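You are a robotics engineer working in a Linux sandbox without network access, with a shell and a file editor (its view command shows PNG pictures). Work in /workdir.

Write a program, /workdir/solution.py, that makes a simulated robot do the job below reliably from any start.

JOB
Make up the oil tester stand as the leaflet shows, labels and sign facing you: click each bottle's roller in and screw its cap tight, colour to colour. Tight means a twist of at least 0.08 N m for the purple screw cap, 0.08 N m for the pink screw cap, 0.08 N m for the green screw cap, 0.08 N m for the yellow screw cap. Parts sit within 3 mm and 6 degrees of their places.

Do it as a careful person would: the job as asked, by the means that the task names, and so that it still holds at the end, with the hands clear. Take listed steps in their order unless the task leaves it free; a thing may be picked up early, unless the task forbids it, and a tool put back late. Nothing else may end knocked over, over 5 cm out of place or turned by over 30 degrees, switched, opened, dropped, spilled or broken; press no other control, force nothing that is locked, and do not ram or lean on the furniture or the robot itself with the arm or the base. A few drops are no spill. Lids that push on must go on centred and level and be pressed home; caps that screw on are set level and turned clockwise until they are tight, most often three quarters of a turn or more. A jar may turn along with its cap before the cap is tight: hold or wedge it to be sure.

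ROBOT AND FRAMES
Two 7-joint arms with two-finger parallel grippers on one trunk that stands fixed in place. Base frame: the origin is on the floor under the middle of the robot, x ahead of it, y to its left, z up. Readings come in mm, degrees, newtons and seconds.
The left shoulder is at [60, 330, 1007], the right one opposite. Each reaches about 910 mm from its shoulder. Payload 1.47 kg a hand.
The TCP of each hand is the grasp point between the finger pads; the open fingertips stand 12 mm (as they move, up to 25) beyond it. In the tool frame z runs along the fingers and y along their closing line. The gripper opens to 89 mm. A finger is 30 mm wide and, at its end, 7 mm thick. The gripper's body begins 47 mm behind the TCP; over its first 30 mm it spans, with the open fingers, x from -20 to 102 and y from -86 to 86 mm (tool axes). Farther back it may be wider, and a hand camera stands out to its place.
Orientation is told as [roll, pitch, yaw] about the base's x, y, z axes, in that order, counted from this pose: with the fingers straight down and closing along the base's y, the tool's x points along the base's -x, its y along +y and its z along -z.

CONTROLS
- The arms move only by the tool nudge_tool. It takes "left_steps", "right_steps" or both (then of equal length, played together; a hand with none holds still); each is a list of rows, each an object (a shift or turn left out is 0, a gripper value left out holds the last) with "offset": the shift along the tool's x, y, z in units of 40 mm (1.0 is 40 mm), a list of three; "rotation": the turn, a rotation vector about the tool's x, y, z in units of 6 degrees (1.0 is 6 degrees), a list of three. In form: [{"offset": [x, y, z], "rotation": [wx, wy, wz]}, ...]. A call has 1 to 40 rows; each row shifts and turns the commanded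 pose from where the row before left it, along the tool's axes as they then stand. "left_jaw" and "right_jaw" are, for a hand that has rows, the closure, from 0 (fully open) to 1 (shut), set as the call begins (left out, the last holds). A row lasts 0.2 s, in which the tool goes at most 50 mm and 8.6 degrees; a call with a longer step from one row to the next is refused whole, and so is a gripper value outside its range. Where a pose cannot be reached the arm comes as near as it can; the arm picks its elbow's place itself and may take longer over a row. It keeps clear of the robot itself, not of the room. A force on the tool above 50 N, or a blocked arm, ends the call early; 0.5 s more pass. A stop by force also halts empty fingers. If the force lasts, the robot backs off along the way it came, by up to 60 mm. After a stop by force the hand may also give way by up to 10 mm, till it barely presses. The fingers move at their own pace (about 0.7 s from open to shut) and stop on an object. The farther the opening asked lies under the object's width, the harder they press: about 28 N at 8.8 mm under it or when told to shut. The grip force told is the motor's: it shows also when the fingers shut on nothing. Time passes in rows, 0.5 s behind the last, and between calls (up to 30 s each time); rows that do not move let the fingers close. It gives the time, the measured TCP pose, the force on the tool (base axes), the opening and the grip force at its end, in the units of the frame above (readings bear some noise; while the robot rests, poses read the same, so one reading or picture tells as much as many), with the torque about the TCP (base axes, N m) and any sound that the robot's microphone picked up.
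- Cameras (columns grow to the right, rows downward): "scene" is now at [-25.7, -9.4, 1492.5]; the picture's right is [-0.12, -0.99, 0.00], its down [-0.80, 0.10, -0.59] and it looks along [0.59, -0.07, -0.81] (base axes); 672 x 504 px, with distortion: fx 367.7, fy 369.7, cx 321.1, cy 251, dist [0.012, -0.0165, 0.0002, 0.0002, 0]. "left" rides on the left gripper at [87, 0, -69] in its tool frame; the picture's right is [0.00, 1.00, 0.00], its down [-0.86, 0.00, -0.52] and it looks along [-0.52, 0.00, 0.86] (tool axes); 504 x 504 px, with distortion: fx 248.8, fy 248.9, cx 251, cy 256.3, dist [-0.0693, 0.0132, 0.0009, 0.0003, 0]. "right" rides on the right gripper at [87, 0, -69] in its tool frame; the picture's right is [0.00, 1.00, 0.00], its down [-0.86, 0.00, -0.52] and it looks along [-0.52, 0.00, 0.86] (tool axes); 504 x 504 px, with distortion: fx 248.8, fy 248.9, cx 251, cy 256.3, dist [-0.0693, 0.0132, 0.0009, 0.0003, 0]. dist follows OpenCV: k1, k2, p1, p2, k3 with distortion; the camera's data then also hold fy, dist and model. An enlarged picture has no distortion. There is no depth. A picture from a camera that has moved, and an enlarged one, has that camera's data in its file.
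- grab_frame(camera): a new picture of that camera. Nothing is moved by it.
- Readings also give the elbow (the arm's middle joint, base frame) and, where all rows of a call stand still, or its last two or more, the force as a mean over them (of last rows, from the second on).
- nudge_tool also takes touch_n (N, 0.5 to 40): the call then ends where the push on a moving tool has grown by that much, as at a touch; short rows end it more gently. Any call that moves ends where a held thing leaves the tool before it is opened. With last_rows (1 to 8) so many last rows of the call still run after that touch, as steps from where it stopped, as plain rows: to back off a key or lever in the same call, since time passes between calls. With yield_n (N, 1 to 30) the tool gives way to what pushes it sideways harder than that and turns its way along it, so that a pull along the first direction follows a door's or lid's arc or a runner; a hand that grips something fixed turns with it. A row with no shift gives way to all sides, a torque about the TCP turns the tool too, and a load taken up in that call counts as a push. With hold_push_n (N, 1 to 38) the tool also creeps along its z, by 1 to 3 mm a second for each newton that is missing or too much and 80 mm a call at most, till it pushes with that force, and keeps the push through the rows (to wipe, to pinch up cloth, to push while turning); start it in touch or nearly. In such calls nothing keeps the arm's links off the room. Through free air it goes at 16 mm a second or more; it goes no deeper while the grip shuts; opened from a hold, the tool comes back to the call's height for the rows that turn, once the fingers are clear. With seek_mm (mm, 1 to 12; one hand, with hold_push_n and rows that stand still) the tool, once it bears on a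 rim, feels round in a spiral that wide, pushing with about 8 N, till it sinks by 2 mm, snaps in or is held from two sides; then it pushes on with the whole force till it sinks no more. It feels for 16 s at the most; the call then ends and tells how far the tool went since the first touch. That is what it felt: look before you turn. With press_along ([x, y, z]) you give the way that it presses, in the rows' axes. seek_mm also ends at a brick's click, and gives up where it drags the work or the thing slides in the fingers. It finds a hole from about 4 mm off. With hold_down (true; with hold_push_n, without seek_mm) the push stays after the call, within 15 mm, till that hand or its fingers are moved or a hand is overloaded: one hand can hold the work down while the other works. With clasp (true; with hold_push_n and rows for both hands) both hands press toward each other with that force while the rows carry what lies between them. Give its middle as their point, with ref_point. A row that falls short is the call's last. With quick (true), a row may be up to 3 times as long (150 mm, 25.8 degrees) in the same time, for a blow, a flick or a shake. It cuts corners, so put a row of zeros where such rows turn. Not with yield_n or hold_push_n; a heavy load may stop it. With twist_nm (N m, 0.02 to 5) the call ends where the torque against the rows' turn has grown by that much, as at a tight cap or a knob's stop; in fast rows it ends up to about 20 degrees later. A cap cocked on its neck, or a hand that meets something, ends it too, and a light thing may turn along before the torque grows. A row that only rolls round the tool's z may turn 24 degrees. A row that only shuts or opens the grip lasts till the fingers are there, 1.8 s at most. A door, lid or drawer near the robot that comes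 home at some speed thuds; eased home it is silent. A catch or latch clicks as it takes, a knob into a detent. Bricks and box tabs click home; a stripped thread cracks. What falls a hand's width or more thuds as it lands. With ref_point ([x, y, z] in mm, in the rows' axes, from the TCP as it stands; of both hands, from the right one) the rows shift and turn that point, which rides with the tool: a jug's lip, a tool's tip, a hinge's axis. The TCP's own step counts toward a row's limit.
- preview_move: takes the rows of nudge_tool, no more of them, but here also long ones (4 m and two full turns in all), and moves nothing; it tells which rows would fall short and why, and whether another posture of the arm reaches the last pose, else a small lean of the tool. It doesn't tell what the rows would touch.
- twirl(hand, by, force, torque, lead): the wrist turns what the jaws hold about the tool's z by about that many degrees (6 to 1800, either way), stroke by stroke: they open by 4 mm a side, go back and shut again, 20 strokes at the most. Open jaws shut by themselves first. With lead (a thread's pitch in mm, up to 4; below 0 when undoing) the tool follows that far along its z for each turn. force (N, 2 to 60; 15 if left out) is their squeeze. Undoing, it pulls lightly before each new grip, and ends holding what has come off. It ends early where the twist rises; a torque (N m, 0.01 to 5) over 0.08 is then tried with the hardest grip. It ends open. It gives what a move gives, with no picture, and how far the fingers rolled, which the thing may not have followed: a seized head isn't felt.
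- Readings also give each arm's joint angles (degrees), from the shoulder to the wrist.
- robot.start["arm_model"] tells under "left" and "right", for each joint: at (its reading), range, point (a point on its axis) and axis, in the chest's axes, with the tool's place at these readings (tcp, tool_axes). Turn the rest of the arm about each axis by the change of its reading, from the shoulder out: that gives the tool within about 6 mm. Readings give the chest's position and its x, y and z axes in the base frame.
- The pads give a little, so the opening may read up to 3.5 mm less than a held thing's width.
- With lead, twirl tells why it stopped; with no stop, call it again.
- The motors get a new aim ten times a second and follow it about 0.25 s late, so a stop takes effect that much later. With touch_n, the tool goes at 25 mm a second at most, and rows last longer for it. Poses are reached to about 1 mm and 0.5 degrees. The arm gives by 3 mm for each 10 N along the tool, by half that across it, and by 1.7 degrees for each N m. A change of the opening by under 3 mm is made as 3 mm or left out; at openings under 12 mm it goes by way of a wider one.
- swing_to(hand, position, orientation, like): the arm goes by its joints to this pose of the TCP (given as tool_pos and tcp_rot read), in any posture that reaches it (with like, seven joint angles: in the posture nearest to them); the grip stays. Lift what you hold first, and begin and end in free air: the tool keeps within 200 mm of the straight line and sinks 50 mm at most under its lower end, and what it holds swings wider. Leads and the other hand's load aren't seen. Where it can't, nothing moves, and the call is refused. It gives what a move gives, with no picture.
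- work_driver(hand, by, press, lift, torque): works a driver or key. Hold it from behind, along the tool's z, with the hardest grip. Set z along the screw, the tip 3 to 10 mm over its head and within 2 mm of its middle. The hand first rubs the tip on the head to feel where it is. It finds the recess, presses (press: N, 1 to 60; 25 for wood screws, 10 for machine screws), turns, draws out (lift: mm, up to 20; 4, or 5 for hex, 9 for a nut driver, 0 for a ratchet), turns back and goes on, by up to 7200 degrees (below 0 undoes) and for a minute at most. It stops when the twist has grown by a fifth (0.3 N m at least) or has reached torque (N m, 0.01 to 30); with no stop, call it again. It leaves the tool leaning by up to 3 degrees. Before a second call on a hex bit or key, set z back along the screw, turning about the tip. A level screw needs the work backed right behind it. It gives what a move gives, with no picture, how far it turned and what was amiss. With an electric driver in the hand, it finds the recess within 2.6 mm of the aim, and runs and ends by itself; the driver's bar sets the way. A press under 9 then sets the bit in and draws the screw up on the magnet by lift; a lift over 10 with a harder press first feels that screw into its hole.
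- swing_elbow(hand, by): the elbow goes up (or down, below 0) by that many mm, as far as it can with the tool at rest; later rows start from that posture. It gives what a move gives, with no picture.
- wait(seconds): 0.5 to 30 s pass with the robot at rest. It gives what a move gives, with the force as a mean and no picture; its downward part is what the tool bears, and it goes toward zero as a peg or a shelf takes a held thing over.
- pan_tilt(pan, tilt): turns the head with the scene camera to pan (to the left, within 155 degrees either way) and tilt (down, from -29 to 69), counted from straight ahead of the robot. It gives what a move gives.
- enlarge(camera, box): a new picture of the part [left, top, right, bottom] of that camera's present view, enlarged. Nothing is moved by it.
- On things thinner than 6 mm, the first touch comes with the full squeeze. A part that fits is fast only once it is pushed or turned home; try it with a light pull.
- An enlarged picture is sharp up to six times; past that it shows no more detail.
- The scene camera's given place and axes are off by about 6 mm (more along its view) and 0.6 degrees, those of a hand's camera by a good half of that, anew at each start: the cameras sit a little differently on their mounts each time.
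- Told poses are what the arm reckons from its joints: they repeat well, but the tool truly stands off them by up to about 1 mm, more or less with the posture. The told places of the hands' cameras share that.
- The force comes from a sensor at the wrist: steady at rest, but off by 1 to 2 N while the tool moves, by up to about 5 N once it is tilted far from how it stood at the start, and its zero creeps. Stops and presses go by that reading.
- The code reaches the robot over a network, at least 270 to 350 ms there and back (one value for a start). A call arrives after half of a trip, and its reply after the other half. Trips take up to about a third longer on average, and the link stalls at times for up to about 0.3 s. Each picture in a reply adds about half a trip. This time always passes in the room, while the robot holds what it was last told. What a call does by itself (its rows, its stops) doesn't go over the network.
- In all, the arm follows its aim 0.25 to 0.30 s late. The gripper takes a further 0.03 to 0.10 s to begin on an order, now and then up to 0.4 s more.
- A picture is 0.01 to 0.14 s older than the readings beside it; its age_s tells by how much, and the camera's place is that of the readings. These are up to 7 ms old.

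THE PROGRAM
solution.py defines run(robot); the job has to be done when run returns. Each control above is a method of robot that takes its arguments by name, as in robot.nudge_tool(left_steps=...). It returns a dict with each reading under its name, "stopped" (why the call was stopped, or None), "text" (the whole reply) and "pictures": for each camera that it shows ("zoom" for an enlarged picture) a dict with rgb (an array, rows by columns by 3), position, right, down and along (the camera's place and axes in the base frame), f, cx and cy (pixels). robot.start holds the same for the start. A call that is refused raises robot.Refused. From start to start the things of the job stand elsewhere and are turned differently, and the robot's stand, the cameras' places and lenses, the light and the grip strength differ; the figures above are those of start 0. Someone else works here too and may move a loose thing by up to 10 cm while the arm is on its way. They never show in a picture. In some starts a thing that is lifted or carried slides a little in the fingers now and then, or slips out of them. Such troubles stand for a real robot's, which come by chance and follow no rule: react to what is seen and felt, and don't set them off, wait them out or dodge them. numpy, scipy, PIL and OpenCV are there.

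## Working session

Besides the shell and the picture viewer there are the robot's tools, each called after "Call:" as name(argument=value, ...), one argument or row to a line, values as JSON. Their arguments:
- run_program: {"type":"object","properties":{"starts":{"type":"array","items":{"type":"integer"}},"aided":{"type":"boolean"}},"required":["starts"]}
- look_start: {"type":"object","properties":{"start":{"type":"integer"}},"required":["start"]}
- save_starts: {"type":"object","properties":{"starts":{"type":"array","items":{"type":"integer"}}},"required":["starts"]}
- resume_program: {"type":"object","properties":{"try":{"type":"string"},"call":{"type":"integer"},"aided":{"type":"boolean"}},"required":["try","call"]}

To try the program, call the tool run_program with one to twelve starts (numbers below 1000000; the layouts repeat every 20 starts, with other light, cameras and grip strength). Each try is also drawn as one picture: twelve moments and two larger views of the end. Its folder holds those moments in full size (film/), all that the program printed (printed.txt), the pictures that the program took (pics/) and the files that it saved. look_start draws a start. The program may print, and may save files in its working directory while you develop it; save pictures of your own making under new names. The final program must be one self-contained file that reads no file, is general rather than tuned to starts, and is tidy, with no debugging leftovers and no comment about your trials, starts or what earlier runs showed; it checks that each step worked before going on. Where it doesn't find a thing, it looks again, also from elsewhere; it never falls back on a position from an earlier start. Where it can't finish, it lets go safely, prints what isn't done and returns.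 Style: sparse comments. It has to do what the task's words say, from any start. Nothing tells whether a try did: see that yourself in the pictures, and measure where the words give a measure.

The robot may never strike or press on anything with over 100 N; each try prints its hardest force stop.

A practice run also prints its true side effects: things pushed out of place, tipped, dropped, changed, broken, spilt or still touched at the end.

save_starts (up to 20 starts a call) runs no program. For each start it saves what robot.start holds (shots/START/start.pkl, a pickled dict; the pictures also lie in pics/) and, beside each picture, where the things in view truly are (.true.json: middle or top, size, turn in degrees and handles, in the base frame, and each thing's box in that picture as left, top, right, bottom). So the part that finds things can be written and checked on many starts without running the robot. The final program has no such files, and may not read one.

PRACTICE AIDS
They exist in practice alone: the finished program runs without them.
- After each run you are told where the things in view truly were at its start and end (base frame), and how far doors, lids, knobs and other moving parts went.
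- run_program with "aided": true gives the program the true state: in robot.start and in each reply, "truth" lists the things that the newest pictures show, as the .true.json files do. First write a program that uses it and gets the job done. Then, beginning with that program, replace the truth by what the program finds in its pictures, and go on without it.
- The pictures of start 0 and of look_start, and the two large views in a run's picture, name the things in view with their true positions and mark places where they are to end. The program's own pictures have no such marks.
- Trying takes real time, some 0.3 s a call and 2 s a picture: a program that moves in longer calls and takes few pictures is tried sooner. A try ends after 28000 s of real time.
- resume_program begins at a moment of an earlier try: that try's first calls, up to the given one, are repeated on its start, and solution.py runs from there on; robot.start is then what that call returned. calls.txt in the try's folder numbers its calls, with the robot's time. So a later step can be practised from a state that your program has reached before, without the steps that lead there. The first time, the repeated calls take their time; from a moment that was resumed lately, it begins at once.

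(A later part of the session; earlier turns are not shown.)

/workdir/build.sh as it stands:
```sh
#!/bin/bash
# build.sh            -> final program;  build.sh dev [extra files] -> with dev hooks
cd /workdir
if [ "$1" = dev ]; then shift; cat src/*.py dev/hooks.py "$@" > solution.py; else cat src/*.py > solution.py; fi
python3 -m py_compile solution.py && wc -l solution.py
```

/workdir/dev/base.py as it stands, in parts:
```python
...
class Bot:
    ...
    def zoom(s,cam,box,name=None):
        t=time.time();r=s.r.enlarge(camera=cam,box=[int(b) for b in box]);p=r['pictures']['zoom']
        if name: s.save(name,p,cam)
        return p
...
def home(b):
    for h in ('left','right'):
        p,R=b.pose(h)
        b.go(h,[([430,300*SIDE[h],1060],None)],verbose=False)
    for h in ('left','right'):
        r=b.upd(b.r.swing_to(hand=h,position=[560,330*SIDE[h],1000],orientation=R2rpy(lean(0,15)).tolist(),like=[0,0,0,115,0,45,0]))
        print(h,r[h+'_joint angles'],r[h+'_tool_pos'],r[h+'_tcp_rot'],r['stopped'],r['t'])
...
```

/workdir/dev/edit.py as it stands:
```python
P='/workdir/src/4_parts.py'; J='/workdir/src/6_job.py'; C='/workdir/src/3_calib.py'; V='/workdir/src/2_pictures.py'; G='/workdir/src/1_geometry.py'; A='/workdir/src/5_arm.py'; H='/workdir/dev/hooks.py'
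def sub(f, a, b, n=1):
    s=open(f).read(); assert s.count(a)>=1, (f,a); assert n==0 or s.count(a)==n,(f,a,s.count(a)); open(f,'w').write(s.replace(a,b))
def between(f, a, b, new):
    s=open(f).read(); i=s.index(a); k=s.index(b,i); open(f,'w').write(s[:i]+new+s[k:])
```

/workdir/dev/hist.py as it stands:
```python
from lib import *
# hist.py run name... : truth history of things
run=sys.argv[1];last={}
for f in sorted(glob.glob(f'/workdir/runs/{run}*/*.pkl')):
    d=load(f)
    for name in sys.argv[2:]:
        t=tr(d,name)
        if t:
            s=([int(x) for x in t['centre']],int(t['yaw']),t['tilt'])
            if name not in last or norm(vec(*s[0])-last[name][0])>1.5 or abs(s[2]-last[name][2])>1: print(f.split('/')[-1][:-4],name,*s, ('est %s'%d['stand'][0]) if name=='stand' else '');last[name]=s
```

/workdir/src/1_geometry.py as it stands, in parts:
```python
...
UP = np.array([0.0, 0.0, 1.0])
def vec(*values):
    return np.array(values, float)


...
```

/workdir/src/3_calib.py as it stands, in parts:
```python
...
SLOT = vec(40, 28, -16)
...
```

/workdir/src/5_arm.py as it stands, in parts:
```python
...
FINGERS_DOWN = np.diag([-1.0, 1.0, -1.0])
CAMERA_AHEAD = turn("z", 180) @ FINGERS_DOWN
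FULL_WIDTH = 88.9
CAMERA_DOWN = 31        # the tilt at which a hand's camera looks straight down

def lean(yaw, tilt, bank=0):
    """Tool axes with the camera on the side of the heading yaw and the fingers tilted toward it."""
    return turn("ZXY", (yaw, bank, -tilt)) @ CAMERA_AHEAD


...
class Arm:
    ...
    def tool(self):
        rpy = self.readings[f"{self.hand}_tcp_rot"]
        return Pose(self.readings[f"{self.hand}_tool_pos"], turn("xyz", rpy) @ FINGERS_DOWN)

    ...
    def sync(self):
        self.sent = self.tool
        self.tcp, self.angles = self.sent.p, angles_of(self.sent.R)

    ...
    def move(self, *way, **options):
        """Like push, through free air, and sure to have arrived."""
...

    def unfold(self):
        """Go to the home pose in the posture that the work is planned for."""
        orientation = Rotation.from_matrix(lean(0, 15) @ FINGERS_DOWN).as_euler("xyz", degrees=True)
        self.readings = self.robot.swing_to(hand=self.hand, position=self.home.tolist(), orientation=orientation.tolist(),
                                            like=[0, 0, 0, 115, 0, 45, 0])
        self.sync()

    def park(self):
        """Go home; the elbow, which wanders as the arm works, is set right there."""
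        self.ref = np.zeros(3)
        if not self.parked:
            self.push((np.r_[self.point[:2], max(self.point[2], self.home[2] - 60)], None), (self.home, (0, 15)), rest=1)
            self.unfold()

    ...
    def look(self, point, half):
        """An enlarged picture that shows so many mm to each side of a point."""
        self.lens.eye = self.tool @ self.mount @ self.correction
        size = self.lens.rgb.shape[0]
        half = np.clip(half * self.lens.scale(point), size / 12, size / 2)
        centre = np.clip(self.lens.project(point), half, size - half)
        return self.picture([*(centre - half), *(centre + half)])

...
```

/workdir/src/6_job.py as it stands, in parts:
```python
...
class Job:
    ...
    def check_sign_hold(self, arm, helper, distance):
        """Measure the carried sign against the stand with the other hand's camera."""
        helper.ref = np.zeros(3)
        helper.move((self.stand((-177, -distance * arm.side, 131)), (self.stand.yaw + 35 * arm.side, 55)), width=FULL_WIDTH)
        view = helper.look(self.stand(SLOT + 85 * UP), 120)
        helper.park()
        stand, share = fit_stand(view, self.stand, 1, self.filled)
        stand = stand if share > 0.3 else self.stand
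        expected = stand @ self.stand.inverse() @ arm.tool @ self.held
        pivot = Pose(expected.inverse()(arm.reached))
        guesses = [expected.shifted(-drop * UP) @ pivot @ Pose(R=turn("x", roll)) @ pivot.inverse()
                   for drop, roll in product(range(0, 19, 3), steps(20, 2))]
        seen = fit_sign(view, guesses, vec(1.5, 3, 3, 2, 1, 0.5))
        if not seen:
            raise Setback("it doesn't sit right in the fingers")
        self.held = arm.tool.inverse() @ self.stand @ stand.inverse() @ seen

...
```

```bash
cd /workdir; for d in runs/0[34][0-9]_*; do [ -f $d/log.txt ] && awk -v d=$d '/^==/{p=$2" "$3} /SETBACK/ && /held thing left/ && /fit |put_up/{print d, p}' $d/log.txt; done | sort | uniq -c | awk '{print $2,$3,$4,$1}' | sed 's/runs.//' | paste -sd';'; echo; for d in runs/034_* runs/038_* runs/042_*; do awk -v d=$d '/^==/{p=$2" "$3} /follow_slide/{ s=$0; m=split(s,b,"P\\[ *"); split(b[2],u,"[ \\]]+"); split(b[3],v,"[ \\]]+"); dd=sqrt((u[1]-v[1])^2+(u[3]-v[3])^2); if (dd>3) print d,p,int(dd)}' $d/log.txt; done | sed 's/runs.//' | paste -sd';'
```

```text
031_start9 sign t 1;031_start9 yellow bottle 1;032_start2 yellow bottle 1;035_start44 purple bottle 1;035_start47 purple bottle 1;042_start60 green bottle 2;042_start60 purple bottle 1

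034_start27 yellow bottle 5;034_start33 purple bottle 17;038_start52 pink bottle 4;038_start56 purple bottle 17;042_start60 yellow bottle 3
```

```bash
cd /workdir; for d in runs/031_start9 runs/032_start2 runs/035_start44 runs/035_start47 runs/042_start60; do echo $d; grep -B2 "SETBACK.*held thing" $d/log.txt | grep -v "^--" | grep -v SETBACK | cut -c1-170; done; grep -A14 "== sign" runs/031_start9/log.txt | cut -c1-200 | head -40; cd dev; python3 hist.py 031_start9 sign
```

```text
runs/031_start9
  is_there c142 p40 True 
   c153 t266 l [727.6, 284.4, 924.1] [-0.1, 30.8, -153.8] F [0.4, 0.7, 0.4] w 0.0 stopped in row 5 (left hand): the held thing left the tool; the comman 
  fit_sign c736 p155 P[808.9 255.  751.6] yaw0.1 axis[ 0.1  0.1 57.3] 
   c743 t1410 l [799.9, 237.3, 914.7] [-16.6, 43.9, 78.6] F [0.2, -0.2, 0.2] w 0.0 stopped in row 9 (left hand): the held thing left the tool; the comman 
runs/032_start2
  is_there c429 p82 True 
   c434 t827 l [730.1, 291.1, 901.9] [-0.3, 22.9, -153.3] F [-0.8, -0.6, -0.2] w 0.0 stopped in row 4 (left hand): the held thing left the tool; the comman 
runs/035_start44
  is_there c46 p18 True 
   c53 t100 r [696.0, 29.2, 862.0] [0.3, 30.9, -176.1] F [1.2, -0.6, 0.4] w 0.0 stopped in row 14 (right hand): the held thing left the tool; the comm 
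runs/035_start47
  is_there c46 p18 True 
   c56 t102 r [727.3, -202.9, 848.4] [-12.5, 22.3, -170.8] F [0.4, -0.4, 1.3] w 0.0 stopped in row 3 (right hand): the held thing left the tool; the comma 
runs/042_start60
  pinpoint c129 p38 P[629.  -79.1 748.6] yaw-89.7 axis[-0.1  0.1 57.3] 
   c140 t320 l [637.4, -41.5, 873.1] [0.0, 31.1, 104.3] F [-0.9, -1.3, -0.1] w 0.0 stopped in row 6 (left hand): the held thing left the tool; the comman 
   c325 t750 l [629.3, 80.9, 778.0] [-0.1, -30.2, 89.7] F [-0.4, 0.8, 0.3] w 41.6 stopped in row 14 (left hand): the force on the tool changed by as muc 
   c328 t757 l [627.9, 103.9, 850.4] [-0.1, 20.2, 89.9] F [-0.5, 0.4, 0.2] w 0.0 stopped in row 12 (left hand): the held thing left the tool; the comma 
  pinpoint c357 p85 P[631.3 134.6 767.3] yaw178.0 axis[ -2.1 -57.3   0.3] 
   c364 t844 l [627.7, 80.0, 849.6] [0.7, -24.7, 87.7] F [-1.0, 0.5, -0.8] w 0.0 stopped in row 5 (left hand): the held thing left the tool; the comman 
== sign t 1379.3
  survey c734 p154   {'yeB': [618, 137, 762, 'L'], 'siS': [809, 256, 751], 'grC': [632, 297, 749], 'yeR': [602, 281, 753], 'puC': [670, -267, 749], 'yeC': [666, -199, 749]}
  locate c734 p154 P[809.3 255.5 750.7] yaw-0.0 axis[ 0.   0.  57.3] 
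  fit_sign c736 p155 P[808.9 255.  751.6] yaw0.1 axis[ 0.1  0.1 57.3] 
   c743 t1410 l [799.9, 237.3, 914.7] [-16.6, 43.9, 78.6] F [0.2, -0.2, 0.2] w 0.0 stopped in row 9 (left hand): the held thing left the tool; the comman 
  put_up_sign SETBACK stopped in row 9 (left hand): the held thing left the tool; the commanded pose is now the measured one
  survey c749 p157   {'yeB': [620, 137, 762, 'L'], 'siS': [813, 256, 751], 'grC': [633, 297, 749], 'yeR': [602, 281, 753], 'puC': [670, -267, 749], 'yeC': [666, -199, 749]}
  locate c749 p157 P[813.1 256.5 750.9] yaw-2.0 axis[ 0.   0.  57.3] 
  fit_sign c751 p158 P[808.8 256.5 751.4] yaw-0.0 axis[ 4.8  0.1 57.1] 
  put_up_sign SETBACK the grip missed
  survey c764 p160   {'yeB': [620, 137, 762, 'L'], 'siS': [812, 256, 751], 'grC': [633, 298, 749], 'yeR': [602, 281, 753], 'puC': [670, -267, 749], 'yeC': [666, -199, 749]}
  locate c764 p160 P[812.2 256.5 750.9] yaw0.0 axis[ 0.   0.  57.3] 
  fit_sign c766 p161 P[809.6 256.6 751.6] yaw0.1 axis[ 2.6  0.1 57.2] 
  fit_sign c779 p162 P[778.2  39.2 809.4] yaw0.1 axis[-5.1  0.1 57.1] 
   c782 t1495 l [765.9, 20.7, 902.6] [-6.8, 44.3, 85.2] F [-0.1, -0.3, 1.0] w 1.9 stopped in row 14 (left hand): the force on the tool changed by as muc 
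001__sight_stand sign [809, 255, 813] -90 0 
156_sign_survey sign [815, 256, 813] -90 5 
159_sign_survey sign [813, 256, 813] -90 3 
162_sign_check_sign_hold sign [772, 39, 871] -90 5 
163_sign_face_sign sign [772, 38, 825] -90 5 
164_sign_face_sign sign [775, 39, 825] -90 2 
```

```bash
cd /workdir/dev; python3 - <<'E'
from edit import *
between(A,"    def unfold(self):","    def park(self):",'''    def unfold(self):
        """Go to the home pose in the posture that the work is planned for, by stages if need be."""
        orientation = Rotation.from_matrix(lean(0, 15) @ FINGERS_DOWN).as_euler("xyz", degrees=True)
        for share in (1, 0.5, 1, 0.3, 0.5, 1):
            like = share * HOME_POSTURE + (1 - share) * vec(*self.readings[f"{self.hand}_joint angles"])
            with suppress(self.robot.Refused):
                self.readings = self.robot.swing_to(hand=self.hand, position=self.home.tolist(),
                                                    orientation=orientation.tolist(), like=like.tolist())
                if share == 1:
                    break
        self.sync()

''')
sub(A,"FULL_WIDTH = 88.9\n","HOME_POSTURE = vec(0, 0, 0, 115, 0, 45, 0)\nFULL_WIDTH = 88.9\n")
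sub(J,'''        helper.move((self.stand((-177, -distance * arm.side, 131)), (self.stand.yaw + 35 * arm.side, 55)), width=FULL_WIDTH)
        view = helper.look(self.stand(SLOT + 85 * UP), 120)
        helper.park()
''','''        try:
            helper.move((self.stand((-177, -distance * arm.side, 131)), (self.stand.yaw + 35 * arm.side, 55)), width=FULL_WIDTH)
            view = helper.look(self.stand(SLOT + 85 * UP), 120)
        finally:
            helper.park()
''')
E
cat > x2.py <<'E'

def dev_main(job):
    arm = job.arms[0]
    print(arm.readings['left_joint angles'], arm.tool.p)
    r0 = job.robot._r
    class R:
        Refused = r0.Refused
        def swing_to(s, **k):
            try:
                r = r0.swing_to(**k); print('ok', vec(*k['like']), r['left_joint angles']); return r
            except r0.Refused as e:
                print('refused', vec(*k['like'])); raise
    arm.robot = R()
    arm.unfold()
E
cd ..; ./build.sh dev dev/x2.py; tail -3 runs/042_start60/calls.txt | cut -c1-200
```

```text
1624 solution.py
1069 2445.0 s enlarge
1070 2447.1 s nudge_tool
1071 2450.2 s nudge_tool
```

Call:
resume_program(
  try="042_start60",
  call=1071,
)

```text
start 60: the program ran to its end; ended at 2455 s after 3 calls; force stops 0; side effects: none; picture: runs/043_start60/film.png
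truly, at the start (base frame, mm): calm blend bottle middle [732.0, -200.0, 787.0], turned -76.0 degrees; love blend bottle middle [735.0, -275.0, 787.0], turned -112.0 degrees; luck blend bottle middle [732.0, 220.0, 787.0], turned -99.0 degrees; joy blend bottle middle [735.0, 295.0, 787.0], turned -63.0 degrees; oil sign middle [809.0, 255.0, 813.0], turned -90.0 degrees; scent strip holder middle [802.0, -235.0, 788.0], turned 0.0 degrees; purple roller middle [602.0, 225.0, 764.0], turned 0.0 degrees; purple screw cap middle [665.0, -270.0, 766.0], turned 0.0 degrees; pink roller middle [602.0, -260.0, 764.0], turned 0.0 degrees; pink screw cap middle [665.0, 220.0, 766.0], turned 0.0 degrees; green roller middle [602.0, -205.0, 764.0], turned 0.0 degrees; green screw cap middle [665.0, 290.0, 766.0], turned 0.0 degrees; yellow roller middle [602.0, 280.0, 764.0], turned 0.0 degrees; yellow screw cap middle [665.0, -200.0, 766.0], turned 0.0 degrees; oil work board middle [702.0, 10.0, 753.0], turned -90.0 degrees; tester stand middle [737.0, 10.0, 764.0], turned -90.0 degrees
truly, at the end (base frame, mm): calm blend bottle middle [720.0, 125.0, 797.0], turned -92.0 degrees; love blend bottle middle [720.0, 67.0, 797.0], turned -92.0 degrees; luck blend bottle middle [720.0, 9.0, 797.0], turned -92.0 degrees; joy blend bottle middle [720.0, -49.0, 797.0], turned -92.0 degrees; oil sign middle [776.0, 38.0, 825.0], turned -90.0 degrees; scent strip holder middle [733.0, -109.0, 804.0], turned -1.0 degrees; purple screw cap middle [720.0, 125.0, 839.0], turned 77.0 degrees; pink screw cap middle [720.0, 67.0, 839.0], turned 36.0 degrees; green screw cap middle [720.0, 9.0, 839.0], turned 32.0 degrees; yellow screw cap middle [720.0, -49.0, 839.0], turned 76.0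 degrees; moon t-shirt middle [785.0, 531.0, 775.0], its own corners (two of the hem, then the upper outer ends) [[810.0, 471.0, 741.0], [763.0, 522.0, 741.0], [797.0, 635.0, 742.0], [825.0, 555.0, 741.0]], the middle of its top edge [806.0, 547.0, 817.0], 17% lying open; oil work board middle [703.0, 10.0, 753.0], turned -90.0 degrees; tester stand middle [738.0, 10.0, 764.0], turned -90.0 degrees
[100.3, 22.4, -108.0, 121.3, 29.1, 53.6, -21.3] [ 560.6  330.7 1000.1]
ok [  0.   0.   0. 115.   0.  45.   0.] [0.3, -5.9, -0.4, 122.7, 0.1, 48.2, -0.3]
 end t0 calls 0 pics 0 real 1
```

```bash
cd /workdir; ls pics | head -40; ls runs/001*/pics 2>/dev/null | head -20; ls dev/*.png | head -50
```

```text
a.png
b.png
m0.png
m1.pngls: cannot access 'dev/*.png': No such file or directory
```

```bash
cd /workdir; ls runs | head -8; for d in runs/00[1-4]*; do echo $d; ls $d $d/pics | head -30 | paste -sd' '; done
```

```text
002_start1
003_start0
004_start0
005_start0
006_start3
007_start0
007_start4
008_start0
runs/002_start1
runs/002_start1: pics  runs/002_start1/pics: 000_left.json 000_left.png 000_right.json 000_right.png 000_scene.json 000_scene.png
runs/003_start0
runs/003_start0: calls.txt film film.png pics printed.txt solution.py  runs/003_start0/pics: 000_left.json 000_left.png 000_right.json 000_right.png 000_scene.json 000_scene.png 001_zoom.json 001_zoom.png 002_zoom.json 002_zoom.png 003_zoom.json 003_zoom.png 004_zoom.json 004_zoom.png 005_zoom.json 005_zoom.png 006_zoom.json 006_zoom.png 007_zoom.json 007_zoom.png 008_zoom.json
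runs/004_start0
runs/004_start0: calls.txt film film.png pics printed.txt solution.py  runs/004_start0/pics: 000_left.json 000_left.png 000_right.json 000_right.png 000_scene.json 000_scene.png 003_left.json 003_left.png 004_zoom.json 004_zoom.png
```

```bash
cd /workdir; cat mont.py; python3 - <<'E'
import cv2,glob,numpy as np
fs=sorted(glob.glob('runs/003_start0/pics/*zoom.png'))[:12]
ims=[cv2.resize(cv2.imread(f),(400,300)) for f in fs]
while len(ims)%4: ims.append(ims[0]*0)
cv2.imwrite('pics/a.png',np.vstack([np.hstack(ims[i:i+4]) for i in range(0,len(ims),4)]))
print(fs)
E
```

```text
import sys,cv2,numpy as np
def mont(files,out,cols=2,scale=1.0,label=True):
    ims=[cv2.imread(f) if isinstance(f,str) else f for f in files]
    h=max(i.shape[0] for i in ims); w=max(i.shape[1] for i in ims)
    rows=(len(ims)+cols-1)//cols
    M=np.zeros((rows*h,cols*w,3),np.uint8)
    for k,i in enumerate(ims):
        i=i.copy()
        if label and isinstance(files[k],str): cv2.putText(i,files[k].split('/')[-1][:-4],(4,14),0,0.45,(0,255,255),1)
        M[(k//cols)*h:(k//cols)*h+i.shape[0],(k%cols)*w:(k%cols)*w+i.shape[1]]=i
    if scale!=1: M=cv2.resize(M,None,fx=scale,fy=scale,interpolation=cv2.INTER_AREA if scale<1 else cv2.INTER_CUBIC)
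    cv2.imwrite(out,M)
if __name__=='__main__':
    mont(sys.argv[4:],sys.argv[1],int(sys.argv[2]),float(sys.argv[3]))
['runs/003_start0/pics/001_zoom.png', 'runs/003_start0/pics/002_zoom.png', 'runs/003_start0/pics/003_zoom.png', 'runs/003_start0/pics/004_zoom.png', 'runs/003_start0/pics/005_zoom.png', 'runs/003_start0/pics/006_zoom.png', 'runs/003_start0/pics/007_zoom.png', 'runs/003_start0/pics/008_zoom.png']
```

View /workdir/pics/a.png

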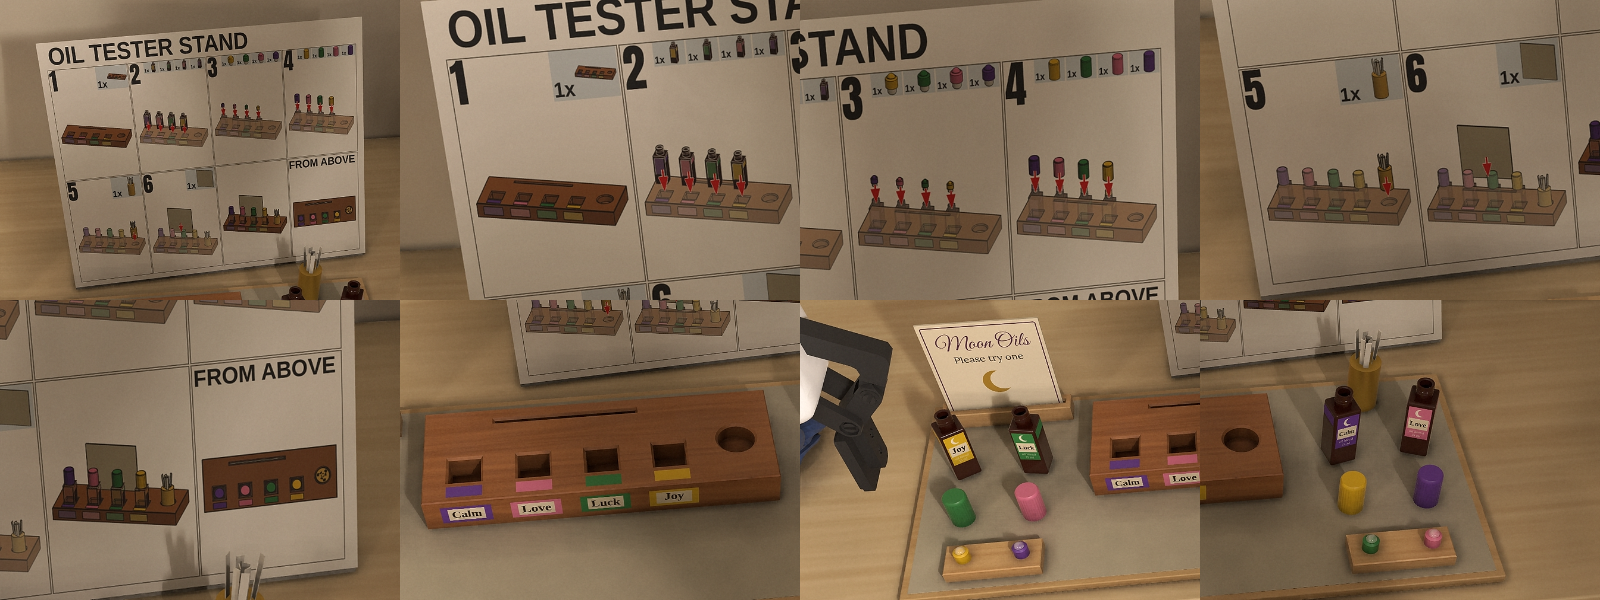

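```bash
cd /workdir; ./build.sh dev; df -h /workdir | tail -1; du -sh runs
```

```text
1610 solution.py
/dev/vda        252G  8.0G   74G  10% /
6.6G	runs
```

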